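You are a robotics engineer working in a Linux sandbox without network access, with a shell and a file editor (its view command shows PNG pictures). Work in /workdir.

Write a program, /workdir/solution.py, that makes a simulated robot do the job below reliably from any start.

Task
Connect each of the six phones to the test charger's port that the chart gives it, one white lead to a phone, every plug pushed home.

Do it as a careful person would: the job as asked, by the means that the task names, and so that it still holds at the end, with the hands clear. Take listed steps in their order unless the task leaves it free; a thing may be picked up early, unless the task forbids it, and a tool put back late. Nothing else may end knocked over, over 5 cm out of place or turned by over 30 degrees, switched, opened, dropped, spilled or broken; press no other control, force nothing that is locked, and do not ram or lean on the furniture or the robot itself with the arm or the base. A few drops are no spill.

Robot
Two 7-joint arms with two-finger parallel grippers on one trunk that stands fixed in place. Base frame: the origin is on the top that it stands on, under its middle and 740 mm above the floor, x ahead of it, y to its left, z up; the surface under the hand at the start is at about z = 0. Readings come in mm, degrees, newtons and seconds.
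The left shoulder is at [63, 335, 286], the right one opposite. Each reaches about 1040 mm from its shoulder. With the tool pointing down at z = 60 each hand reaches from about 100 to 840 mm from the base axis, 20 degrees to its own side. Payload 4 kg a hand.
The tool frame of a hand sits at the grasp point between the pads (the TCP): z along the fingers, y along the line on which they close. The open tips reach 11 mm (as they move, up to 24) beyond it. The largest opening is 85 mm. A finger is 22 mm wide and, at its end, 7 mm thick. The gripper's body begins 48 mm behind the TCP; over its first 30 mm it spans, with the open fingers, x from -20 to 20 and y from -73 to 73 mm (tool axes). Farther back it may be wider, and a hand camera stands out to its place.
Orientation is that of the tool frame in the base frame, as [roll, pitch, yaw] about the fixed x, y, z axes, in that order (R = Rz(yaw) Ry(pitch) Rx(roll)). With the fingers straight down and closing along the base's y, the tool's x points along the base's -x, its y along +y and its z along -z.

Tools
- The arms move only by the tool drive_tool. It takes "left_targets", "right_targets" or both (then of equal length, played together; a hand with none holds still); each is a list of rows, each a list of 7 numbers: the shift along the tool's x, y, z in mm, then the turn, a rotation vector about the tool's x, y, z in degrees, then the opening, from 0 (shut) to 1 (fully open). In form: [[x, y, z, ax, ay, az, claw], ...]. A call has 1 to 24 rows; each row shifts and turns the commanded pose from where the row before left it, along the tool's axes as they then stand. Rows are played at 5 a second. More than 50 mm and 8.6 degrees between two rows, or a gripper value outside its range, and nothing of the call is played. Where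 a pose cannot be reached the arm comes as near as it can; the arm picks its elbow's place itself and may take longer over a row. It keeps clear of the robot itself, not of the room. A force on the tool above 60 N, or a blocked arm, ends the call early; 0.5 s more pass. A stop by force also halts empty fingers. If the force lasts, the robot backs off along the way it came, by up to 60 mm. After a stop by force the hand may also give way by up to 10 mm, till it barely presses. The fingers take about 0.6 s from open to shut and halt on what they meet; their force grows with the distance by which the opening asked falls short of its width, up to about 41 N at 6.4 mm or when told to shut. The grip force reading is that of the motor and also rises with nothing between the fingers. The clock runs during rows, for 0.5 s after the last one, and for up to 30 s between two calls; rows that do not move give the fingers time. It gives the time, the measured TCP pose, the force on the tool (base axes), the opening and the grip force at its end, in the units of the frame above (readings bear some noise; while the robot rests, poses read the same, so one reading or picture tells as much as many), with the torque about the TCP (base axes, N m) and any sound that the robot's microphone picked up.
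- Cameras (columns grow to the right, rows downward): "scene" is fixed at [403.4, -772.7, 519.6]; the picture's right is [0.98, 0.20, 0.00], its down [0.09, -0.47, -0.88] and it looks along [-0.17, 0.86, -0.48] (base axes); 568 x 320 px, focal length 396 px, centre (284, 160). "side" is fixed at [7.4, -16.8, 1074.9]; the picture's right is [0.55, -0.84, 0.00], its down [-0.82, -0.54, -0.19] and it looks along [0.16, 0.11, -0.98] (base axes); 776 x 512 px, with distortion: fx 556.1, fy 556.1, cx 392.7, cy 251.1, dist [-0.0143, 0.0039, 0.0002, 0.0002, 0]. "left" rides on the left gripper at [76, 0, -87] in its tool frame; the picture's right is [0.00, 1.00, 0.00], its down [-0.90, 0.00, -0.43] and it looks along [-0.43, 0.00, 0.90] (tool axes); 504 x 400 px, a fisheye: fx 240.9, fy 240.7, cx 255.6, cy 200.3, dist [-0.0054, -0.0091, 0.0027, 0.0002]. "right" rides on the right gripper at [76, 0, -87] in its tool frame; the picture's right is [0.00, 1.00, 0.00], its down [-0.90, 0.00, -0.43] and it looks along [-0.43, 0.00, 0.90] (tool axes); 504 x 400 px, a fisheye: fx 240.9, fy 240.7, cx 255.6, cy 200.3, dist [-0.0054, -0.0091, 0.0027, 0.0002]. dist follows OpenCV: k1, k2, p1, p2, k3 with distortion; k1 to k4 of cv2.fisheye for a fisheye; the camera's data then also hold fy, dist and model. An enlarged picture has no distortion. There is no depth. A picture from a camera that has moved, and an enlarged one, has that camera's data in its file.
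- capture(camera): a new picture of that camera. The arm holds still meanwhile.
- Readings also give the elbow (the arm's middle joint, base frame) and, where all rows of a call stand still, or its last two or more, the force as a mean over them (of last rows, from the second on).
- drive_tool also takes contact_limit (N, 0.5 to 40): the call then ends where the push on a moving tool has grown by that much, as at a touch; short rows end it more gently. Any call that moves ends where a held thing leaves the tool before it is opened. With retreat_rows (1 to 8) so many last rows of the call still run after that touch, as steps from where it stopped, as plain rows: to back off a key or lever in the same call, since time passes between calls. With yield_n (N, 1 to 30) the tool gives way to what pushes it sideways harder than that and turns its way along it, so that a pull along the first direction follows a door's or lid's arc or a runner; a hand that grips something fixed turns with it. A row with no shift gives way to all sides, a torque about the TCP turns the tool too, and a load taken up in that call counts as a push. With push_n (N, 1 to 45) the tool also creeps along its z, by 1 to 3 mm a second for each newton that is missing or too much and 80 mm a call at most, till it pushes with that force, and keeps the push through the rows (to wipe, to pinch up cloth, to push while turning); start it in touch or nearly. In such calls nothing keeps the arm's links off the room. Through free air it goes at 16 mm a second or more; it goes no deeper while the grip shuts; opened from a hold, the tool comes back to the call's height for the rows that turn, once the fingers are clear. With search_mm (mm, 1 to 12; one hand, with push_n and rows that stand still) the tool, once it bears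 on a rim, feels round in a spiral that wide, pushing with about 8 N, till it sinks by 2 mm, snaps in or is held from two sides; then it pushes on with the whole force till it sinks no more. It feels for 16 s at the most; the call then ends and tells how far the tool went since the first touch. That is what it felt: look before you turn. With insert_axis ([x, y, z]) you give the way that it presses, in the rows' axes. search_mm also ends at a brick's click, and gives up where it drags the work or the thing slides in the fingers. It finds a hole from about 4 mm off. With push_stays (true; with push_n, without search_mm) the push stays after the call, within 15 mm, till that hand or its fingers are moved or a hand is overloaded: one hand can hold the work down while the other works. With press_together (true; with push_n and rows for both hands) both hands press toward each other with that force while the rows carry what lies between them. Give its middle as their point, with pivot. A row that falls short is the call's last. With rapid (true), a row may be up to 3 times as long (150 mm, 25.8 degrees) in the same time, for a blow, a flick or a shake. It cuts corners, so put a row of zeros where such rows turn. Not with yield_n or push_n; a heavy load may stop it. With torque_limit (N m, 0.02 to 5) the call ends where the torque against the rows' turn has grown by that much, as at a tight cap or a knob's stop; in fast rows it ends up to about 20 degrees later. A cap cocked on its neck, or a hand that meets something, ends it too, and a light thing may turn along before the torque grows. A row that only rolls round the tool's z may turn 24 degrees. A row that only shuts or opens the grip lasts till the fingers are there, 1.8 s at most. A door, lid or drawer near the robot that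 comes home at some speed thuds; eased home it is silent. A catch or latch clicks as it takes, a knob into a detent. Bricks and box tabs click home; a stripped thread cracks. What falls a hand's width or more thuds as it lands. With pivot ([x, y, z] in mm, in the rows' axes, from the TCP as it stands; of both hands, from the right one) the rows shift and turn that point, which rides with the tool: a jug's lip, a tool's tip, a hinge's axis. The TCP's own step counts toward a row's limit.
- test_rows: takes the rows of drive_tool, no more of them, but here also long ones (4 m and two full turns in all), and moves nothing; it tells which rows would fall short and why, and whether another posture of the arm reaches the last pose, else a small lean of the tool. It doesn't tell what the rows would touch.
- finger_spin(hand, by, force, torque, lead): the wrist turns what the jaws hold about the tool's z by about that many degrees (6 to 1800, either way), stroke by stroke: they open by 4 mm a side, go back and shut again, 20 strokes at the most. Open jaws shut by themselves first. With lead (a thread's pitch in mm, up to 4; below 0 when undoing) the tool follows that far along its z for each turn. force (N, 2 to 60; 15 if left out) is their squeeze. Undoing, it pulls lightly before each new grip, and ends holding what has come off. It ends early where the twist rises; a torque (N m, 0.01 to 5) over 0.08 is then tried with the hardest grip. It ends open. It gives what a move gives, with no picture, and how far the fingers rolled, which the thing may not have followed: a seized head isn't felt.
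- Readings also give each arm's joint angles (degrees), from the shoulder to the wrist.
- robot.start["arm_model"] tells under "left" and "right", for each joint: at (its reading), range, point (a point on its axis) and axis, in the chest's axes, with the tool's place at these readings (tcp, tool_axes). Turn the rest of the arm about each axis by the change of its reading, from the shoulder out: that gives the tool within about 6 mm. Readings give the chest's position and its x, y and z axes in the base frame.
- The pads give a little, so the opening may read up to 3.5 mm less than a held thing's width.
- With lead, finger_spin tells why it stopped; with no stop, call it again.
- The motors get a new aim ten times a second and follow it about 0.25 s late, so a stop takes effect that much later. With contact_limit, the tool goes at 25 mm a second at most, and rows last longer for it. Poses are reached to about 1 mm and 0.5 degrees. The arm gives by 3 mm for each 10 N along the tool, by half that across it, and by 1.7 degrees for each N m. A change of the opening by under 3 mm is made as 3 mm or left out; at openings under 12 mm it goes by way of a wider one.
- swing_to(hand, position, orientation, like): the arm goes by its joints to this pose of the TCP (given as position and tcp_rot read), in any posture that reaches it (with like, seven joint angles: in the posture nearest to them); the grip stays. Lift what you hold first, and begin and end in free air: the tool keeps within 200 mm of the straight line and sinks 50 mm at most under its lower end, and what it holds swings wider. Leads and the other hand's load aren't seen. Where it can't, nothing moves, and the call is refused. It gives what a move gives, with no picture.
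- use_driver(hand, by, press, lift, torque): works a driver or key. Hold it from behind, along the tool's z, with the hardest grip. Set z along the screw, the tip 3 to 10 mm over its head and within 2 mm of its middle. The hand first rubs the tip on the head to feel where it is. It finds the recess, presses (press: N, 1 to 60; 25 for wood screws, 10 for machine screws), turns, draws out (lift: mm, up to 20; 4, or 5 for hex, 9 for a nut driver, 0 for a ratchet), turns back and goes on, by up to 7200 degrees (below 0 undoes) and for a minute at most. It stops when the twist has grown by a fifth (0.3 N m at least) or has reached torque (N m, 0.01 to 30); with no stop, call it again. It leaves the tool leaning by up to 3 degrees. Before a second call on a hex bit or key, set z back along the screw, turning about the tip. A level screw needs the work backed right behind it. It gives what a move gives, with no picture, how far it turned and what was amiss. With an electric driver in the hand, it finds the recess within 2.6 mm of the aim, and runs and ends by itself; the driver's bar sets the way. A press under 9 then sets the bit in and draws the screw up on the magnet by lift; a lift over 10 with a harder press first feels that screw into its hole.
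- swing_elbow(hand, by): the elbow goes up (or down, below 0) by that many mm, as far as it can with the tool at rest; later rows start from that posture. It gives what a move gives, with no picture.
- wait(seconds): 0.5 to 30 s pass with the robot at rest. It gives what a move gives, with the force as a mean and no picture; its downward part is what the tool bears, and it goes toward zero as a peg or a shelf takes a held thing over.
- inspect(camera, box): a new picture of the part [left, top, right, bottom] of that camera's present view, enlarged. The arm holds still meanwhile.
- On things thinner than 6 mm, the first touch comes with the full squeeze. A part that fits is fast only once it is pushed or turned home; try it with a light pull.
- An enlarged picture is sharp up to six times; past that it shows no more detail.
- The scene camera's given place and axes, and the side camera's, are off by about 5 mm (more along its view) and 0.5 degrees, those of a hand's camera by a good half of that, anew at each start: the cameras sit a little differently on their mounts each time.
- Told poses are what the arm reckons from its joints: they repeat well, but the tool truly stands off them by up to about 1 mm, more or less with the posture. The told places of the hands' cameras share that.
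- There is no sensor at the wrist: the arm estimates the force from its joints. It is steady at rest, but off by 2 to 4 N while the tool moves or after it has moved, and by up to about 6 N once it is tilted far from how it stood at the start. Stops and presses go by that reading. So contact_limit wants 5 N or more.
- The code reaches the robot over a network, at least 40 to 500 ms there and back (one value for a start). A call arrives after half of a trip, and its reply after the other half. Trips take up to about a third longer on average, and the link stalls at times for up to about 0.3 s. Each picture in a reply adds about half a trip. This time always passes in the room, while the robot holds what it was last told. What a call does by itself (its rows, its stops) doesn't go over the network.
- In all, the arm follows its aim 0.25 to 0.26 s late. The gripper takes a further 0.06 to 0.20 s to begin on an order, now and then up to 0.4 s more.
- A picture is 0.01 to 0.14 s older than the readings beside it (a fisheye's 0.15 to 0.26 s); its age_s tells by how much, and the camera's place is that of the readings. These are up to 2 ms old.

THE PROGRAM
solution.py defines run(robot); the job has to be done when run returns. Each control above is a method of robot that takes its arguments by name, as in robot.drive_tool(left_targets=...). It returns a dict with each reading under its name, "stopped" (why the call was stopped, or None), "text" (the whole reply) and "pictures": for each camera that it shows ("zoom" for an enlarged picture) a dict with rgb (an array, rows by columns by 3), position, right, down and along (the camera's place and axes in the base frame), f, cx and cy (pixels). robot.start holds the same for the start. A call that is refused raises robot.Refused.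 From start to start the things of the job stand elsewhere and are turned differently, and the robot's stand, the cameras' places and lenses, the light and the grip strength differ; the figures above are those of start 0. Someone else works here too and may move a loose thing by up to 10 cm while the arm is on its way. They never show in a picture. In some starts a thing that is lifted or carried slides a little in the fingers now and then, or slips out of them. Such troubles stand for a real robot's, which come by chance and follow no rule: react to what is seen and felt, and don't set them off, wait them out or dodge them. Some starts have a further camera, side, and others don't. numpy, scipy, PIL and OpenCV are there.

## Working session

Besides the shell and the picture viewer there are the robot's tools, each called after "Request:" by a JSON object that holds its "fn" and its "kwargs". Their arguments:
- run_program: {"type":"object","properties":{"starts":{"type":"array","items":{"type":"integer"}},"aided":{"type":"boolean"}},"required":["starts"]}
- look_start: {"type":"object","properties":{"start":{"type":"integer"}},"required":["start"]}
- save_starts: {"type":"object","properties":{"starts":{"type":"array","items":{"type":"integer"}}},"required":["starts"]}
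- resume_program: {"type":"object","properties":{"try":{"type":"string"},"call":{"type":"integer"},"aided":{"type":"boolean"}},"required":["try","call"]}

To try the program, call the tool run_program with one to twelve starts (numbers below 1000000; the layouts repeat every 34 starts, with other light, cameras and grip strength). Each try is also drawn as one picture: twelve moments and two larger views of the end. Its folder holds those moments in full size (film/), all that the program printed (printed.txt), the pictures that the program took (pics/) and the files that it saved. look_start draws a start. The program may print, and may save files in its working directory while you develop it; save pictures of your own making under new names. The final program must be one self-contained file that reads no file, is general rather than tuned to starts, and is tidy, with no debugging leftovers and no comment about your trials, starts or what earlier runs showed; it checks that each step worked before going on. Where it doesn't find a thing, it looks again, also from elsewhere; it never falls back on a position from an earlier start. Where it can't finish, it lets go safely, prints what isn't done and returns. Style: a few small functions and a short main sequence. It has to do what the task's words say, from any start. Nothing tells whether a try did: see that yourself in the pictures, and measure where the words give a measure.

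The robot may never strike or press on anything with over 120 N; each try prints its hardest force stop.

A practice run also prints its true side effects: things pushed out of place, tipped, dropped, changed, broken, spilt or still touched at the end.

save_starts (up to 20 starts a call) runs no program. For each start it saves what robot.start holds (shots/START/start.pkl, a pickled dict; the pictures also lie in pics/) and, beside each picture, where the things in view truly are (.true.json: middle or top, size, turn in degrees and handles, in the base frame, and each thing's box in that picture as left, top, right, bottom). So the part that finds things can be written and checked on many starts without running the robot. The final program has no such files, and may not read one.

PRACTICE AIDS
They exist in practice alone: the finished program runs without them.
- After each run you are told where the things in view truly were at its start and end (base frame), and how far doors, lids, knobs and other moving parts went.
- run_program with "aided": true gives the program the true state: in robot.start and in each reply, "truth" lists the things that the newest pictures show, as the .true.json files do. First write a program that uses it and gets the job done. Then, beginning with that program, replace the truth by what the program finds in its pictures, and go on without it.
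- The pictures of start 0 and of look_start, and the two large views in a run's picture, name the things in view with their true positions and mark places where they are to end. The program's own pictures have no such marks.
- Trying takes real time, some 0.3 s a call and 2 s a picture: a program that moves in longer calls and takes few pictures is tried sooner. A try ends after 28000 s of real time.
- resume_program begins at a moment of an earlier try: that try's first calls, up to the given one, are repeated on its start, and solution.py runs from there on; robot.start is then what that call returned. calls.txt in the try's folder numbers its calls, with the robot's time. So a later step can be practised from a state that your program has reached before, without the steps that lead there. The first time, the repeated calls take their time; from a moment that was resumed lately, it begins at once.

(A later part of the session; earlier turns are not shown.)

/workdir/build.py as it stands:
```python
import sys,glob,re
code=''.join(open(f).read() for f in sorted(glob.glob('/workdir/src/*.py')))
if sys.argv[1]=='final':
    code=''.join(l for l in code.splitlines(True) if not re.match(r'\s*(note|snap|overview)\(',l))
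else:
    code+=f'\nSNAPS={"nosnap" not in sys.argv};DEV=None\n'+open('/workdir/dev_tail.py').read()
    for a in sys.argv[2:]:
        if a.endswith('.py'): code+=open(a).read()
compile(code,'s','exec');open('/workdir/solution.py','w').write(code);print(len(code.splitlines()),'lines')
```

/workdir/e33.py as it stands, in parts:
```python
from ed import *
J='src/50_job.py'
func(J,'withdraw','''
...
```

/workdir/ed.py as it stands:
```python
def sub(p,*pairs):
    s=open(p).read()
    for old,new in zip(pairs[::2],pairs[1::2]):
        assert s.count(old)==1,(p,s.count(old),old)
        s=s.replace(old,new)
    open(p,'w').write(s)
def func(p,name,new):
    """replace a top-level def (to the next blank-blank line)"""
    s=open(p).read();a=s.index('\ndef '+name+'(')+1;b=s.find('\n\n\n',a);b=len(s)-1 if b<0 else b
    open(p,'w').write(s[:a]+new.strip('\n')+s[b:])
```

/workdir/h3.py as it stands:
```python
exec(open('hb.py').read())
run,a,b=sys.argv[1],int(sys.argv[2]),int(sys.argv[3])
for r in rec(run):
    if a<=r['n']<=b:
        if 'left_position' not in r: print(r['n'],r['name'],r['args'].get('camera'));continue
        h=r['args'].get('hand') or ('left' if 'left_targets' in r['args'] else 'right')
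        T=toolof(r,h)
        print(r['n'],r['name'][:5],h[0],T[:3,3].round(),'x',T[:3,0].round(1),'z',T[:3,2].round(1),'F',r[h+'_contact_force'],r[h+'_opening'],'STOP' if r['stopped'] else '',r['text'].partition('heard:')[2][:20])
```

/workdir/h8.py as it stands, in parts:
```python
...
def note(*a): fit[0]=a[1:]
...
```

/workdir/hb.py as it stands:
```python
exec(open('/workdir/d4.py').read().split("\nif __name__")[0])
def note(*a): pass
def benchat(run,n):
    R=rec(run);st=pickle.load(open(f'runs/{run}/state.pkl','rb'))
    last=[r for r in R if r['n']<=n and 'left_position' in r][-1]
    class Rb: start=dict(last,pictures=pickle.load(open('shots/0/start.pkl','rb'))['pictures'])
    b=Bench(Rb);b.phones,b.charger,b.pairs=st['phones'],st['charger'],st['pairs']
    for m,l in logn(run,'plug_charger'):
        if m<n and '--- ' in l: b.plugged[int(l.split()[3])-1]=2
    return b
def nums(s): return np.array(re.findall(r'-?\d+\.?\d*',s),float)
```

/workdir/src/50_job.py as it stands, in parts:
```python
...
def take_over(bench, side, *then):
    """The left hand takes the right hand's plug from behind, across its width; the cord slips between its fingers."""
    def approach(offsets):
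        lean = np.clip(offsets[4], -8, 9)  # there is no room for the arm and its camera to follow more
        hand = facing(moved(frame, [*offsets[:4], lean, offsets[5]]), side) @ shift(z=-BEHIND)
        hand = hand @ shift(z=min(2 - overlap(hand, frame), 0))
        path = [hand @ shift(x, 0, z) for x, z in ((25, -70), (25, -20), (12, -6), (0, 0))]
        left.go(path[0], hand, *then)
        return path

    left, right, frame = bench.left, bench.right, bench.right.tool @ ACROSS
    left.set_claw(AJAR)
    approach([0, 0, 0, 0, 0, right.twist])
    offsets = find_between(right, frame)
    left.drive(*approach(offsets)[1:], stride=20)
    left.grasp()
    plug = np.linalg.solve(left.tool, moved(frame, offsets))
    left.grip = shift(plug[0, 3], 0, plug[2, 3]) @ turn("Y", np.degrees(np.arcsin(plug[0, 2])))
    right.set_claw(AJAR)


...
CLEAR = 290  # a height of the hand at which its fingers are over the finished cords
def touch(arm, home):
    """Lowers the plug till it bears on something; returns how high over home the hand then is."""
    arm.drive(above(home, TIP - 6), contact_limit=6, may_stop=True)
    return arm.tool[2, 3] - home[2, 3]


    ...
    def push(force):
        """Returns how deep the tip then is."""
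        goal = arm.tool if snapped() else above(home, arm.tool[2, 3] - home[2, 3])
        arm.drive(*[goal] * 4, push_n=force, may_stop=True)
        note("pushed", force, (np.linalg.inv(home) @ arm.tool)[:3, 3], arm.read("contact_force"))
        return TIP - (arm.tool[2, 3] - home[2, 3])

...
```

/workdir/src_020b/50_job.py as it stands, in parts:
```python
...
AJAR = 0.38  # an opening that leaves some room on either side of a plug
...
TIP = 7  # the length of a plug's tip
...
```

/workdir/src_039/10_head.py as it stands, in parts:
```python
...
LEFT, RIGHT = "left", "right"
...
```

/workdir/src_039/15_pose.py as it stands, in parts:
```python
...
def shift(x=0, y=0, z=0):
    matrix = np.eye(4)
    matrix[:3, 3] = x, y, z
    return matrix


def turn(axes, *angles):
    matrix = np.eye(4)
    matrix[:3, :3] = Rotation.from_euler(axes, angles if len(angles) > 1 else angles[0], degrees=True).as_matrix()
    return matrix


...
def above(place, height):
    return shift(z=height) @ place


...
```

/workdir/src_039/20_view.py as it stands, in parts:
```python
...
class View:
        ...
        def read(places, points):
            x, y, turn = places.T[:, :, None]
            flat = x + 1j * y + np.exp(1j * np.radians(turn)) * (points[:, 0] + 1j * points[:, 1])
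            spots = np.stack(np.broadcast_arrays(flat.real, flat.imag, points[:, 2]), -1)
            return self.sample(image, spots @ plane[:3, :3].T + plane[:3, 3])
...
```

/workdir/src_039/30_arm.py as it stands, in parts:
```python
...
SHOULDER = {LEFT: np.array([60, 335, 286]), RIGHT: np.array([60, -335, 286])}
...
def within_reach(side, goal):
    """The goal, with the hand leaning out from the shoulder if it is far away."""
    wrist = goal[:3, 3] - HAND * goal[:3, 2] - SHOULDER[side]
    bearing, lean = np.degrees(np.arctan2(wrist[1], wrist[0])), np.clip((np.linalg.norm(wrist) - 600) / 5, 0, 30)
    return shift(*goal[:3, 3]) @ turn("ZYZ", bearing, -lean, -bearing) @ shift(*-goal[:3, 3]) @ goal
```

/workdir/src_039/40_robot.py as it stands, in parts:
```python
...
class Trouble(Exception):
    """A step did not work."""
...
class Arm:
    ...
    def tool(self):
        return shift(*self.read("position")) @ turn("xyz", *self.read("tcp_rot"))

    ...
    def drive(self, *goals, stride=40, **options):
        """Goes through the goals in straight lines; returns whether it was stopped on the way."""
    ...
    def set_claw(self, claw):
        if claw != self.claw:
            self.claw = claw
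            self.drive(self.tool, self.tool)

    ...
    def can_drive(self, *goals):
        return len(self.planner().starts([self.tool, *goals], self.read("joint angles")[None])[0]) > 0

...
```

View /workdir/v/m.png

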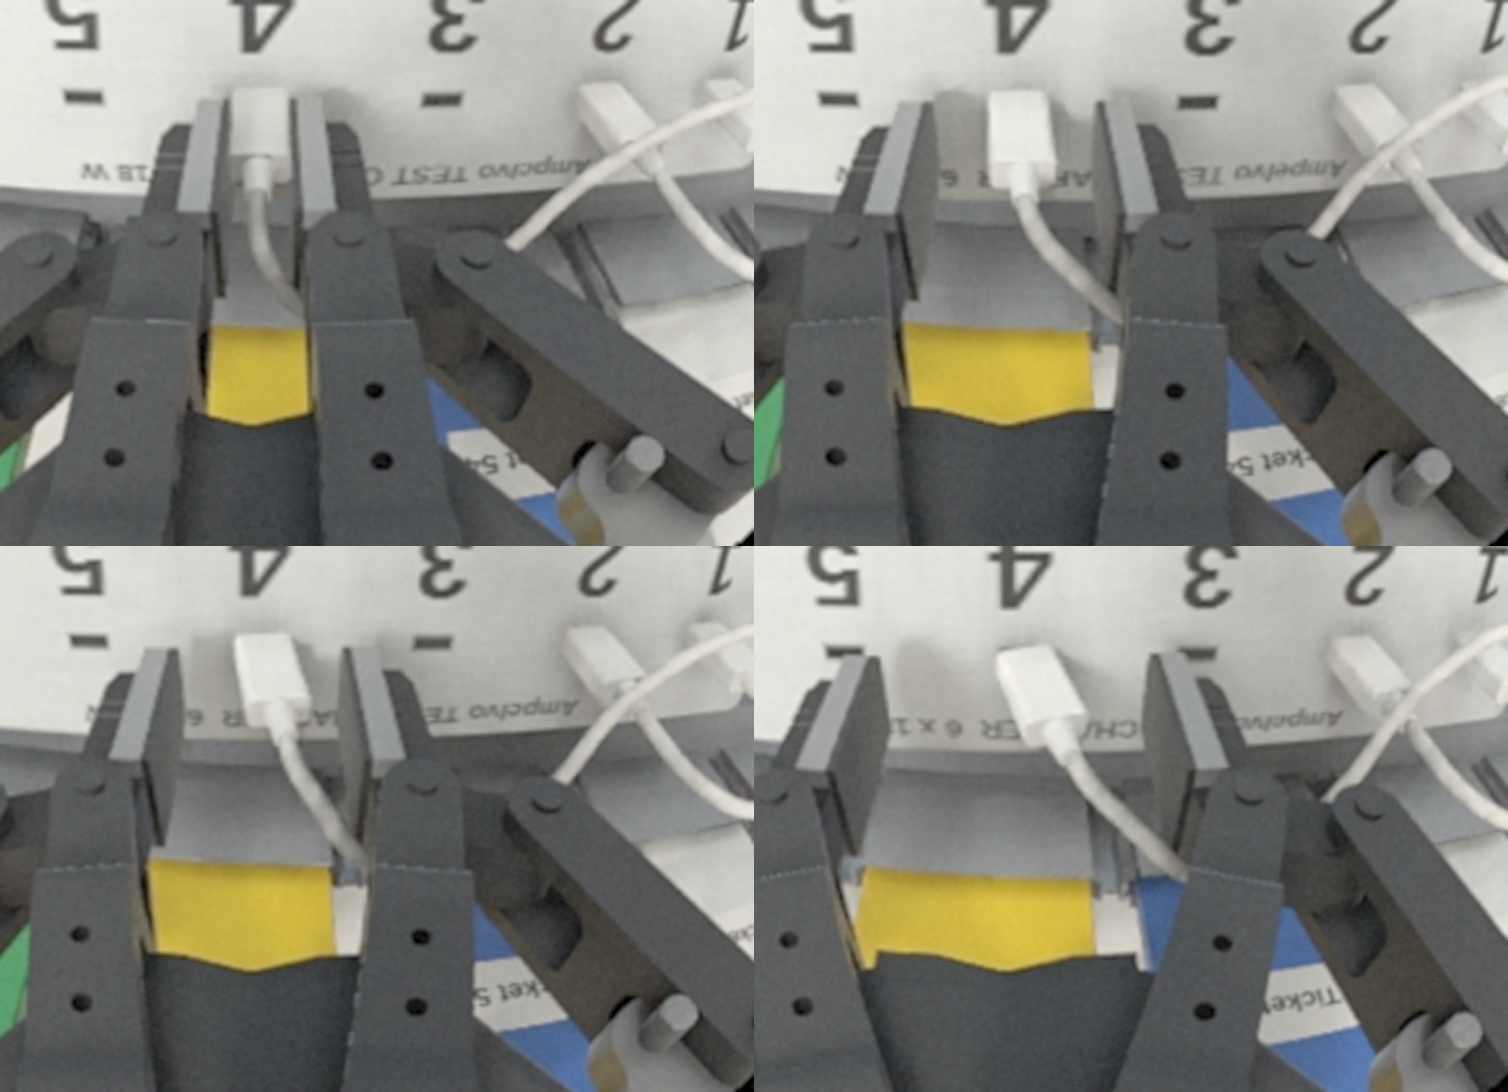

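```bash
cd /workdir && grep -H "caught low" runs/03[0-9]_start*/log.txt | cut -c6-140; cat src/40_robot*.py | sed -n 1,175p
```

```text
035_start143/log.txt:  1   659 caught low [390.5 -35.2 78.5] [-1.7 0.20 -1.9]
037_start144/log.txt:249   676 caught low [467.7 36.2 208.4] [-3.1 -1.8 -1.00]
037_start144/log.txt:454  1191 caught low [467.3 -123.6 173.1] [-0.70 -1.10 1.20]
037_start145/log.txt: 64   161 caught low [469.6 116.8 204.7] [-0.20 0.30 -2.1]
037_start148/log.txt:442  1100 caught low [464.9 -123.9 172.0] [-2.0 -0.80 1.6]
037_start149/log.txt:387   934 caught low [384.3 201.2 77.8] [0.00 1.50 -0.30]
037_start152/log.txt:584  1307 caught low [393.0 0.00 70.3] [0.70 0.10 0.60]
037_start155/log.txt:708  1856 caught low [464.7 -203.6 168.9] [-0.70 0.50 1.10]
038_start157/log.txt:577  1386 caught low [371.3 -59.2 67.2] [0.30 -0.40 1.6]
038_start158/log.txt: 84   205 caught low [464.4 314.6 214.1] [1.20 -2.1 0.60]
038_start158/log.txt:245   492 caught low [355.6 241.1 105.0] [-0.20 -0.70 -0.10]
038_start159/log.txt:554  1333 caught low [347.6 -75.3 100.8] [-0.70 0.00 -0.60]
038_start161/log.txt:523  1301 caught low [342.8 301.6 82.0] [-1.30 -2.0 -4.5]
038_start163/log.txt:440   994 caught low [465.4 -123.1 177.9] [-4.4 0.50 -2.1]
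038_start163/log.txt:473  1046 caught low [369.6 -102.8 69.3] [-0.70 1.40 -1.10]
038_start163/log.txt:568  1255 caught low [375.4 -61.1 74.1] [0.60 3.1 -1.40]
038_start167/log.txt:450   995 caught low [465.4 -121.9 169.4] [1.6 -0.30 1.9]
038_start167/log.txt:572  1268 caught low [463.6 -204.7 169.5] [-0.20 0.70 2.2]
039_start175/log.txt:106   204 caught low [347.6 144.2 107.7] [-0.60 -1.8 0.50]
039_start175/log.txt:417   978 caught low [416.4 6.1 217.7] [-1.50 -1.00 1.50]
039_start175/log.txt:514  1195 caught low [416.7 -74.2 194.5] [-1.10 -1.20 0.80]
039_start175/log.txt:547  1249 caught low [321.1 -62.0 106.8] [-1.7 -2.4 1.50]
039_start175/log.txt:550  1252 caught low [322.5 -62.7 110.9] [-3.6 -1.30 3.9]
039_start175/log.txt:647  1465 caught low [328.6 -20.5 73.3] [-2.0 -1.7 4.0]
039_start176/log.txt:247   585 caught low [466.3 85.5 199.0] [4.6 0.80 0.90]
039_start176/log.txt:483  1097 caught low [379.4 -53.2 76.3] [2.3 -1.40 0.30]
039_start177/log.txt:280   696 caught low [391.1 -35.0 77.0] [-0.50 -2.3 -2.0]
039_start177/log.txt:283   700 caught low [388.7 -37.2 75.7] [1.50 -2.4 -2.7]
039_start189/log.txt:257   649 caught low [463.9 195.8 169.0] [0.50 -1.00 0.00]


# ---------------------------------------------------------------- the robot

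PARKED = {LEFT: pose(520, 335, 520, 0, 45), RIGHT: pose(420, -335, 420, 0, 20)}
LANE = 265  # the x of the free strip before the charger, where the hands meet
WIDE, THICK, TIP = 13, 8, 7  # a plug's body, and the length of its tip
ANY = 2000  # farther than any move
AJAR = 0.4  # an opening that leaves some room on either side of a plug


class Trouble(Exception):
    """A step did not work."""


class Bench:
    """The robot, its newest readings, and what it has found and done on the bench."""

    def __init__(self, robot):
        self.robot, self.readings = robot, robot.start
        self.left, self.right = Arm(self, LEFT), Arm(self, RIGHT)
        self.arms = {LEFT: self.left, RIGHT: self.right}
        self.phones = np.array([400, max(self.left.tool[1, 3] - 380, 0), 0])  # as near as the walls can be
        self.charger = self.pairs = None
        self.plugged = [0] * 6  # for each port, how many plugs of its lead are home
        self.lying = []  # the plugs that were last seen on the table
        self.missed = []  # those that the fingers have failed to get
        self.sounds = []  # a plug goes home with a snap, and comes out with a pop

    def call(self, control, may_stop=False, **arguments):
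        reply = getattr(self.robot, control)(**arguments)
        self.sounds += re.findall(r"\b(snap|pop)\b", reply["text"].partition("heard:")[2])
        if "left_position" in reply:
            self.readings = reply
        if reply["stopped"] and not may_stop:
            raise Trouble(reply["stopped"])
        return reply

    def port(self, number):
        x, y, yaw = self.charger
        return shift(x, y, CHARGER_TOP) @ turn("Z", yaw) @ shift(y=PORTS[number])

    def phone(self, port):
        x, y, yaw = self.phones
        return shift(x, y, PHONE_TOP) @ turn("Z", yaw) @ shift(y=PHONES[self.pairs[port]])

    def anchors(self):
        """The place of the phone whose lead has a loose end, if there is one."""
        return [self.phone(port)[:3, 3] for port in range(6) if self.plugged[port] == 1]

    def within_cord(self, place, length):
        return all(np.linalg.norm(place[:2] - anchor[:2]) < length for anchor in self.anchors())

    def boxes(self):
        ports = [] if self.charger is None else [self.port(number)[:3, 3] for number in range(6)]
        arches = [arch(ports[port], self.phone(port)[:3, 3]) for port in range(6) if self.plugged[port] == 2]
        plugs = [self.phone(port)[:3, 3] + [[-5, -8, 0], [5, 8, 45]] for port in range(6) if self.plugged[port] == 2]
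        return np.array([*furniture(self.phones, ports), *plugs]), np.reshape(arches, (-1, 2, 3))


class Arm:
    """An arm with its hand and camera."""

    def __init__(self, bench, side):
        self.bench, self.side, self.claw = bench, side, 1.0
        self.grip = np.eye(4)  # the pose in the tool of the plug that it holds
        picture, camera = bench.readings["pictures"][side], np.eye(4)
        camera[:3] = np.column_stack([picture[key] for key in ("right", "down", "along", "position")])
        self.mount = np.linalg.solve(self.tool, camera)

    def read(self, name):
        return np.array(self.bench.readings[f"{self.side}_{name}"])

    @property
    def other(self):
        return self.bench.left if self.side == RIGHT else self.bench.right

    @property
    def tool(self):
        return shift(*self.read("position")) @ turn("xyz", *self.read("tcp_rot"))

    @property
    def holds(self):
        return self.claw == 0 and THICK - 1.5 < self.read("opening") < WIDE + 4

    @property
    def across(self):
        """Across which of a plug's sizes the fingers are shut, if they lie flat on its body."""
        opening = self.read("opening")
        return WIDE if -1.1 < opening - WIDE < 0.7 else THICK if -1.1 < opening - THICK < 0.1 else None

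    @property
    def twist(self):
        """How far a held plug is likely to be twisted from lying with its width between the fingers."""
        return 90 * (self.read("opening") < THICK + 2.5)

    def drive(self, *goals, stride=40, **options):
        """Goes through the goals in straight lines; returns whether it was stopped on the way."""
        path = steps(self.tool, goals, stride)
        moves = [np.linalg.solve(start, end) for start, end in zip([self.tool] + path, path)]
        rows = [[*move[:3, 3].tolist(), *Rotation.from_matrix(move[:3, :3]).as_rotvec(degrees=True).tolist(), self.claw]
                for move in moves]
        parts = [{f"{self.side}_targets": rows[first:first + 24]} for first in range(0, len(rows), 24)]
        return any(self.bench.call("drive_tool", **part, **options)["stopped"] for part in parts)

    def set_claw(self, claw):
        if claw != self.claw:
            self.claw = claw
            self.drive(self.tool, self.tool)

    def planner(self, alone=False):
        """A planner for the arm; a lead that hangs from its hand is kept away from the phones."""
        others = obstacle(self.other.side, self.other.read("joint angles"))[:6 if alone else None]
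        anchors = self.bench.anchors() + [self.other.tool[:3, 3]] * int(self.other.holds) if self.holds else []
        return Planner(self.side, self.read("joint angles"), *self.bench.boxes(), others, np.reshape(anchors, (-1, 3)),
                       LANE + 35 if self.holds else np.inf)

    def can_drive(self, *goals):
        return len(self.planner().starts([self.tool, *goals], self.read("joint angles")[None])[0]) > 0

    def swing(self, joints, goal=None):
        """Swings to a posture; in two halves, if the robot finds no way for the whole."""
        _, _, (place,), (axes,) = chain(self.side, joints[None])
        if goal is not None:
            place, axes = goal[:3, 3], goal[:3, :3]
        try:
            self.bench.call("swing_to", hand=self.side, position=place.tolist(), like=joints.tolist(),
                            orientation=Rotation.from_matrix(axes).as_euler("xyz", degrees=True).tolist())
        except self.bench.robot.Refused:
            if abs(joints - self.read("joint angles")).max() < 25:
                raise
            self.swing((joints + self.read("joint angles")) / 2)
            self.swing(joints, goal)

    def go(self, *goals, near=90):
        """Goes to the first goal, in a posture from which the rest can be reached in straight lines.

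        A goal that is near is itself reached in a straight line, if that can be done.
        """
        if len(steps(self.tool, goals[:1], 15)) <= near / 15 and self.can_drive(*goals):
            return self.drive(goals[0])
        for attempt in range(4):
            route = self.planner().route(goals, attempt)
            with suppress(self.bench.robot.Refused):
                for joints in route:
                    self.swing(joints, goals[0] if joints is route[-1] else None)
                if route:
                    return
        raise Trouble(f"the {self.side} arm has no way to {goals[0][:3, 3].round()}")

    def park(self):
        if not np.allclose(self.tool, PARKED[self.side], atol=5):
            self.go(PARKED[self.side])

    def grasp(self):
        """Shuts the fingers on a plug; if they get none, opens them and backs off."""
        self.set_claw(0)
        note("closed", self.side, self.read("opening"))
        if not self.holds:
            self.let_go(60)
            raise Trouble(f"the {self.side} hand did not get the plug")

    def let_go(self, back):
        self.set_claw(AJAR)
        self.drive(self.tool @ shift(z=-back))

    def look(self, box=None):
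        """A view from the hand's camera, or an enlarged part of it."""
        if box:
            picture = self.bench.call("inspect", camera=self.side, box=box)["pictures"]["zoom"]
        else:
            picture = self.bench.call("capture", camera=self.side)["pictures"][self.side]
        return View(picture, self.tool @ self.mount)
```

```bash
cd /workdir; for d in src_019 src_02* src_03*; do echo == $d; grep -h -A4 "^def withdraw" $d/50_job.py | tail -3 | cut -c1-130; done 2>/dev/null | head -70
```

```text
== src_019
== src_020
== src_020b
== src_021
== src_024
== src_026
    for back in (0, 90, 50):
        low = shift(-back, -back, 50) @ home @ turn("Z", min(back, 45))
        path = [above(home, 50), low, within_reach(LEFT, above(low, CLEAR - low[2, 3]))]
== src_027
    for back in (0, 90, 50):
        low = shift(-back, -back, 50) @ home @ turn("Z", min(back, 45))
        path = [above(home, 50), low, within_reach(LEFT, above(low, CLEAR - low[2, 3]))]
== src_028
    for back in (0, 90, 50):
        low = shift(-back, -back, 50) @ home @ turn("Z", min(back, 45))
        path = [above(home, 50), low, within_reach(LEFT, above(low, CLEAR - low[2, 3]))]
== src_030
    for back, twist in ((0, 0), (90, 45), (50, 45), (90, 0), (50, 0)):
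        low = shift(-back, -back, 50) @ home @ turn("Z", twist)
        path = [above(home, 50), low, within_reach(LEFT, above(low, CLEAR - low[2, 3]))]
== src_031
    for back, twist in ((0, 0), (90, 45), (50, 45), (90, 0), (50, 0)):
        low = shift(-back, -back, 50) @ home @ turn("Z", twist)
        path = [above(home, 50), low, within_reach(LEFT, above(low, CLEAR - low[2, 3]))]
== src_032
    for back, twist in ((0, 0), (90, 45), (50, 45), (90, 0), (50, 0)):
        low = shift(-back, -back, 50) @ home @ turn("Z", twist)
        path = [above(home, 50), low, within_reach(LEFT, above(low, CLEAR - low[2, 3]))]
== src_037
    for claw in (AJAR, 0.65, 0.22, 0.65, 0.85, AJAR):
        arm.set_claw(claw)
        if not arm.drive(above(home, 50), stride=2.2, contact_limit=5, may_stop=True):
== src_038
    for claw in (AJAR, 0.65, 0.22, 0.65, 0.85, AJAR):
        arm.set_claw(claw)
        if not arm.drive(above(home, 50), stride=2.2, contact_limit=5, may_stop=True):
== src_039
    for claw in (AJAR, 0.65, 0.22, 0.65, 0.85, AJAR):
        arm.set_claw(claw)
        if not arm.drive(above(home, 50), stride=2.2, contact_limit=5, may_stop=True):
```

```bash
cd /workdir && for r in 039_start175:544:553 038_start161:520:526 039_start177:277:288 039_start176:244:250; do IFS=: read a b c <<<$r; echo == $a; python3 h3.py $a $b $c | cut -c1-200; done; cat x6.py
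```

```text
== 039_start175
544 drive l [324. -64.  77.] x [-1.   0.1  0. ] z [-0. -0. -1.] F [-2.3, -0.3, 19.1] 12.9  
545 drive l [323. -64.  73.] x [-1.   0.1  0. ] z [-0.  0. -1.] F [-3.4, 0.2, 23.0] 12.9   snap
546 drive l [323. -64.  73.] x [-1.   0.1  0. ] z [-0.  0. -1.] F [-3.0, -1.5, 3.6] 33.6  
547 drive l [321. -62. 107.] x [-1.   0.1  0. ] z [-0.  0. -1.] F [-1.7, -2.4, 1.5] 33.6 STOP 
548 drive l [321. -62. 104.] x [-1.   0.1  0. ] z [-0.  0. -1.] F [-0.4, -2.0, 2.4] 33.6  
549 drive l [321. -62. 104.] x [-1.   0.1  0. ] z [-0.  0. -1.] F [0.3, -1.9, 2.5] 55.7  
550 drive l [322. -63. 111.] x [-1.   0.1  0. ] z [-0.  0. -1.] F [-3.6, -1.3, 3.9] 55.7 STOP 
551 drive l [322. -62. 108.] x [-1.   0.1  0. ] z [-0.  0. -1.] F [-1.5, -2.9, 2.2] 55.7  
552 drive l [322. -63. 108.] x [-1.   0.1  0. ] z [-0.  0. -1.] F [-1.5, -2.8, 2.2] 18.8  
553 drive l [324. -65. 123.] x [-1.   0.1  0. ] z [-0.  0. -1.] F [-2.7, -1.0, 1.1] 18.8  
== 038_start161
520 drive l [344. 301.  80.] x [-1.   0.2  0. ] z [-0.  0. -1.] F [0.1, -1.5, 0.1] 12.8 STOP 
521 drive l [343. 301.  76.] x [-1.   0.2  0. ] z [-0.  0. -1.] F [-4.2, -1.4, 9.0] 12.8   snap
522 drive l [343. 301.  76.] x [-1.   0.2  0. ] z [-0.  0. -1.] F [-2.8, -2.5, -1.6] 33.5  
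523 drive l [343. 302.  82.] x [-1.   0.2  0. ] z [-0. -0. -1.] F [-1.3, -2.0, -4.5] 33.5 STOP 
524 drive l [343. 302.  80.] x [-1.   0.2  0. ] z [-0.  0. -1.] F [-1.2, -1.6, 0.1] 34.0  
525 drive l [343. 302.  80.] x [-1.   0.2  0. ] z [-0.  0. -1.] F [-1.1, -1.4, 0.3] 56.0  
526 drive l [344. 302. 126.] x [-1.   0.2  0. ] z [-0.  0. -1.] F [-0.6, -1.0, -0.2] 56.0  
== 039_start177
277 drive l [393. -36.  78.] x [-1.  -0.1 -0. ] z [ 0.  0. -1.] F [2.4, -2.2, 0.3] 12.9 STOP 
278 drive l [392. -36.  74.] x [-1.  -0.1 -0. ] z [ 0. -0. -1.] F [2.0, -1.3, 9.3] 12.9   snap
279 drive l [392. -36.  73.] x [-1.  -0.1 -0. ] z [ 0. -0. -1.] F [0.6, -3.1, -1.1] 33.4  
280 drive l [391. -35.  77.] x [-1.  -0.1  0. ] z [-0. -0. -1.] F [-0.5, -2.3, -2.0] 33.4 STOP 
281 drive l [392. -35.  75.] x [-1.  -0.1  0. ] z [-0. -0. -1.] F [0.7, -1.5, -0.5] 33.4  
282 drive l [390. -37.  73.] x [-1.  -0.1  0. ] z [-0. -0. -1.] F [-0.1, -5.5, -3.7] 55.1  
283 drive l [389. -37.  76.] x [-1.  -0.1  0. ] z [-0. -0. -1.] F [1.5, -2.4, -2.7] 55.1 STOP 
284 drive l [389. -37.  74.] x [-1.  -0.1  0. ] z [-0. -0. -1.] F [0.8, -1.6, -0.5] 55.5  
285 drive l [389. -37.  74.] x [-1.  -0.1  0. ] z [-0. -0. -1.] F [0.7, -0.8, 1.6] 18.6  
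286 drive l [392. -37. 123.] x [-1.  -0.1 -0. ] z [ 0. -0. -1.] F [0.2, -0.4, 0.2] 18.6  
287 drive l [392. -36. 122.] x [-1.  -0.1  0. ] z [-0.  0. -1.] F [1.2, -1.3, 0.9] 18.6  
288 drive l [392. -36. 192.] x [-1.  -0.1 -0. ] z [ 0.  0. -1.] F [0.2, -1.1, 0.5] 18.2  
== 039_start176
244 drive l [470.  86. 187.] x [ 1. -0. -0.] z [-0. -0. -1.] F [5.3, 0.7, 12.9] 12.8  
245 drive l [468.  85. 182.] x [ 1. -0.  0.] z [ 0. -0. -1.] F [5.7, 1.8, 17.2] 12.8   snap
246 drive l [468.  85. 182.] x [ 1. -0.  0.] z [ 0. -0. -1.] F [6.8, 0.7, 1.8] 34.0  
247 drive l [466.  86. 199.] x [ 1. -0. -0.] z [-0.  0. -1.] F [4.6, 0.8, 0.9] 34.0 STOP 
248 drive l [466.  86. 196.] x [ 1. -0. -0.] z [-0.  0. -1.] F [5.2, 0.3, 1.4] 34.0  
249 drive l [466.  86. 196.] x [ 1. -0. -0.] z [-0.  0. -1.] F [5.2, 0.3, 1.4] 56.0  
250 drive l [469.  86. 233.] x [ 1. -0.  0.] z [ 0. -0. -1.] F [2.5, 0.0, -0.6] 56.0  

def locate(robot):
    import glob
    for f in glob.glob('/workdir/runs/0[2-9]*_start*/rec.pkl'):
        if f.split('/')[3] not in RUNS: continue
        for r in pickle.load(open(f, 'rb')):
            if 'left_position' in r and abs(r['clock'] - robot.start['clock']) < 3 and np.allclose(r['left_joint angles'], robot.start['left_joint angles'], atol=.3): return f[:-8], r['n']
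RUNS = ['039_start177']
def DEV(robot):
    run, n = locate(robot); note(run, n)
    b = resumed(robot, run + '/state.pkl', [0 if robot.start[h + '_opening'] < 17 else AJAR for h in (LEFT, RIGHT)])
    port = None; count = 0
    for l in open(run + '/log.txt'):
        if l.split()[0].isdigit() and int(l.split()[0]) <= n:
            if '--- ' in l: port = int(l.split()[3]) - 1
            if 'heard: snap' in l: b.plugged[port] += 1
            if ' plugs ' in l: b.lying = list(np.array(re.findall(r'-?\d+\.?\d*', l.split('(')[1]), float).reshape(-1, 3))
    note(b.plugged); b.left.grip = shift(z=BEHIND)
    if b.left.tool[2, 3] < 80 and not b.left.holds: withdraw(b.left, b.left.tool); note(b.sounds); overview(b); return
    for port in [p for p in sorted(range(6), key=lambda port: -catch_spot(b, port)[1, 3]) if b.plugged[p] < 2][:2]:
        connect(b, port)
    clear(b); note('FINISHED', b.plugged)
```

```bash
cd /workdir && python3 - <<'E'
from ed import sub, func
p='src/50_job.py'
func(p,'push_home','''def push(arm, home, force):
    """Pushes the held plug down for a moment; returns how deep its tip then is."""
    arm.drive(*[above(home, arm.tool[2, 3] - home[2, 3])] * 4, push_n=force, may_stop=True)
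    note("pushed", force, (np.linalg.inv(home) @ arm.tool)[:3, 3], arm.read("contact_force"))
    return TIP - (arm.tool[2, 3] - home[2, 3])


def push_home(arm, home):
    """Sets the plug on its socket and pushes ever harder, as long as its tip is in the mouth, till it is right down."""
    def snapped():
        return arm.bench.sounds.count("snap") > snaps

    snaps = arm.bench.sounds.count("snap")
    home = shift(y=(SHOULDER[arm.side][1] - home[1, 3]) / 700) @ home  # an outstretched arm strays outward as it sinks
    arm.drive(above(home, TIP + 2), stride=10)
    arm.drive(above(home, TIP + 2))
    touch(arm, home)
    note("touch", (np.linalg.inv(home) @ arm.tool)[:3, 3])
    for force in range(14, 45, 6):
        on_rim = push(arm, home, force) < 1.2 and force > 14 and push(arm, home, 5) < 2  # it may slip in when eased
        if snapped() or on_rim or np.linalg.norm(arm.tool[:2, 3] - home[:2, 3]) > 3:
            break
    if not snapped():
        push(arm, home, 5)
    if not snapped():
        raise Trouble("the plug did not go home")
    for force in range(max(force + 6, 26), 45, 6):  # it snaps a little before it is right down
        if push(arm, above(arm.tool, home[2, 3] - arm.tool[2, 3]), force) > TIP - 1.2:
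            break
    push(arm, arm.tool, 5)
''')
func(p,'withdraw','''def rise(arm, home, claw):
    """Opens the fingers and takes them gently up from a plug; returns whether its cord caught on them.

    A cord that is wedged in a finger's joints comes free at a narrower or at a wider opening.
    """
    for tries, opening in enumerate((claw, 0.22, 0.65, 0.22, 0.85, AJAR)):
        arm.set_claw(opening)
        if not arm.drive(above(home, 50), stride=2.2, contact_limit=5, may_stop=True):
            break
        note("caught low", arm.tool[:3, 3], arm.read("contact_force"))
        arm.drive(above(arm.tool, -3))
    return tries > 0


def release(arm, home):
    """Lets go of a plug; one that has been tugged at meanwhile is taken again and pushed down once more."""
    claw = AJAR
    for _ in range(2):
        if not rise(arm, home, claw):
            return
        claw, arm.claw = arm.claw, AJAR
        arm.drive(above(home, 2), stride=5, contact_limit=10, may_stop=True)
        if arm.tool[2, 3] < home[2, 3] + 7:
            arm.set_claw(0)
            note("retaken", arm.read("opening"), arm.read("contact_force"))
            for force in (26, 5):
                push(arm, arm.tool, force)
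    rise(arm, home, claw)


def withdraw(arm, home):
    """Takes the open hand up over the finished cords; if one catches on it, the hand tries another way."""
    for back, twist in ((0, 0), (90, 45), (50, 45), (90, 0), (50, 0)):
        low = shift(-back, -back, 50) @ home @ turn("Z", twist)
        path = [above(home, 50), low, within_reach(LEFT, above(low, CLEAR - low[2, 3]))]
        if not back or arm.can_drive(*path):
            arm.drive(path[0])
            if not arm.drive(*path[1:], stride=3, contact_limit=6, may_stop=True):
                return
            note("caught", arm.tool[:3, 3], arm.read("contact_force"))
    raise Trouble("the cord has caught on the left hand")
''')
sub(p,'''    left.set_claw(AJAR)
    withdraw(left, home)''','''    release(left, home)
    withdraw(left, home)''')
E
grep -n "def func" -A12 ed.py; grep -n "snap\|--- " runs/032_start143/log.txt | sed -n 28,40p | cut -c1-100; head -3 runs/035_start143/log.txt; grep -n "^ *5[12][0-9] " runs/038_start161/log.txt | cut -c1-120;  grep -n "^ *5[34][0-9] " runs/039_start175/log.txt | cut -c1-120; cat src/dev*.py 2>/dev/null | head -5; ls src
```

```text
7:def func(p,name,new):
8-    """replace a top-level def (to the next blank-blank line)"""
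9-    s=open(p).read();a=s.index('\ndef '+name+'(')+1;b=s.find('\n\n\n',a);b=len(s)-1 if b<0 else b
10-    open(p,'w').write(s[:a]+new.strip('\n')+s[b:])
112:330   809 --- 3 plug_phone
118:343   824   ! drive_tool  heard: snap
120:346   832 --- 3 pass_second_plug
123:355   851 --- 3 plug_charger
130:369   865   ! drive_tool  heard: snap
132:375   882 --- 6 take_lead
136:396   952 --- 6 pass_first_plug
139:407   982 --- 6 catch_second_plug
142:419  1011 --- 6 plug_phone
149:433  1028   ! drive_tool  heard: snap
151:437  1037 --- 6 pass_second_plug
154:445  1055 --- 6 plug_charger
161:459  1069   ! drive_tool  heard: snap
  0     0 /workdir/runs/032_start143 272
  0     0 (2 2 0 2 0 0)
  1   659 caught low [390.5 -35.2 78.5] [-1.7 0.20 -1.9]
171:511  1286 socket [342.4 301.7 38.5] 1.77
172:511  1286 held 24.14 1.93 -0.56 0.97
173:513  1289 held 24.92 1.41 -0.33 0.98
174:517  1292 close [-0.37 0.01 0.00] 2.96
175:520  1296 touch [-0.10 -0.29 -4.5]
176:521  1297   ! drive_tool  heard: snap
177:521  1297 pushed 14 [0.36 -0.41 -0.69]
178:523  1301 caught low [342.8 301.6 82.0] [-1.30 -2.0 -4.5]
184:531  1227 charger [335.0 38.1 -5.8] 5.15
185:533  1228 socket [324.8 -65.4 38.5] 1.96
186:533  1228 held 23.12 -0.99 0.59 0.74
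187:535  1231 held 21.81 -0.63 -1.67 0.77
188:539  1235 close [-1.8 1.02 0.00] 3.11
189:542  1238 touch [-0.00 -0.94 -6.2]
190:543  1239 pushed 14 [0.09 -0.85 -5.7]
191:544  1241 pushed 20 [-0.43 -0.61 -4.4]
192:545  1242   ! drive_tool  heard: snap
193:545  1242 pushed 26 [-0.15 -0.64 -0.38]
194:547  1249 caught low [321.1 -62.0 106.8] [-1.7 -2.4 1.50]
10_head.py
15_pose.py
20_view.py
30_arm.py
40_robot.py
50_job.py
```

```bash
cd /workdir && sed -i "s/^RUNS = .*/RUNS = ['039_start177', '038_start161', '039_start175']/; s/if b.plugged\[p\] < 2\]\[:2\]/if b.plugged[p] < 2][:1]/" x6.py && sed -i '/if b.left.tool\[2, 3\] < 80 and not b.left.holds/d' x6.py && python3 build.py dev x6.py && python3 -m py_compile solution.py && grep -n -- "--- . plug_charger" runs/038_start161/log.txt runs/039_start175/log.txt runs/039_start177/log.txt | cut -c1-80; sed -n 505,512p runs/038_start161/calls.txt | cut -c1-100
```

```text
1442 lines
runs/038_start161/log.txt:33: 93   232 --- 1 plug_charger
runs/038_start161/log.txt:67:201   492 --- 2 plug_charger
runs/038_start161/log.txt:107:330   845 --- 4 plug_charger
runs/038_start161/log.txt:137:418  1062 --- 3 plug_charger
runs/038_start161/log.txt:169:507  1282 --- 6 plug_charger
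runs/038_start161/log.txt:202:601  1505 --- 5 plug_charger
runs/039_start175/log.txt:39: 89   183 --- 1 plug_charger
runs/039_start175/log.txt:73:194   418 --- 2 plug_charger
runs/039_start175/log.txt:116:333   783 --- 4 plug_charger
runs/039_start175/log.txt:150:432  1006 --- 3 plug_charger
runs/039_start175/log.txt:183:529  1226 --- 6 plug_charger
runs/039_start175/log.txt:218:630  1447 --- 5 plug_charger
runs/039_start177/log.txt:28: 73   182 --- 1 plug_charger
runs/039_start177/log.txt:61:166   416 --- 2 plug_charger
runs/039_start177/log.txt:94:264   676 --- 4 plug_charger
runs/039_start177/log.txt:128:368   914 --- 3 plug_charger
runs/039_start177/log.txt:160:459  1135 --- 6 plug_charger
runs/039_start177/log.txt:192:551  1355 --- 5 plug_charger
505 1279.3 s drive_tool
506 1280.7 s drive_tool
507 1282.4 s drive_tool
508 1283.8 s drive_tool
509 1284.0 s capture
510 1285.9 s drive_tool
511 1286.1 s inspect
512 1287.3 s drive_tool
```

Request:
{"fn": "resume_program", "kwargs": {"try": "039_start177", "call": 264}}

```text
start 177: the program ran to its end; ended at 765 s after 39 calls; force stops 0; side effects: none; picture: runs/042_start177/film.png
truly, at the start (base frame, mm): white charging lead middle [184.0, 178.0, 2.0]; charging lead plug middle [116.0, 91.0, 4.0], turned -27.0 degrees; charging lead plug middle [154.0, 72.0, 4.0], turned -27.0 degrees; white charging lead middle [285.0, 163.0, 4.0]; charging lead plug middle [226.0, 69.0, 4.0], turned 11.0 degrees; charging lead plug middle [267.0, 77.0, 4.0], turned 11.0 degrees; white charging lead middle [337.0, 237.0, 2.0]; charging lead plug middle [253.0, 165.0, 4.0], turned -39.0 degrees; charging lead plug middle [286.0, 139.0, 4.0], turned -39.0 degrees; white charging lead middle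 [224.0, -227.0, 2.0]; charging lead plug middle [191.0, -122.0, 4.0], turned 7.0 degrees; charging lead plug middle [233.0, -117.0, 4.0], turned 7.0 degrees; white charging lead middle [319.0, -232.0, 2.0]; charging lead plug middle [282.0, -128.0, 4.0], turned 8.0 degrees; charging lead plug middle [324.0, -122.0, 4.0], turned 8.0 degrees; white charging lead middle [405.0, -317.0, 2.0]
truly, at the end (base frame, mm): white charging lead middle [397.0, 159.0, 114.0]; charging lead plug middle [387.0, 48.0, 51.0], turned -85.0 degrees; charging lead plug middle [467.0, 195.0, 159.0], turned 90.0 degrees; white charging lead middle [397.0, 44.0, 102.0]; charging lead plug middle [467.0, 35.0, 159.0], turned 91.0 degrees; charging lead plug middle [392.0, -36.0, 51.0], turned 93.0 degrees; white charging lead middle [427.0, 162.0, 118.0]; charging lead plug middle [385.0, 90.0, 51.0], turned -86.0 degrees; charging lead plug middle [467.0, 115.0, 159.0], turned 87.0 degrees; white charging lead middle [224.0, -227.0, 2.0]; charging lead plug middle [191.0, -122.0, 4.0], turned 7.0 degrees; charging lead plug middle [233.0, -117.0, 4.0], turned 7.0 degrees; white charging lead middle [319.0, -232.0, 2.0]; charging lead plug middle [282.0, -128.0, 4.0], turned 8.0 degrees; charging lead plug middle [324.0, -122.0, 4.0], turned 8.0 degrees; white charging lead middle [405.0, -317.0, 2.0]
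```

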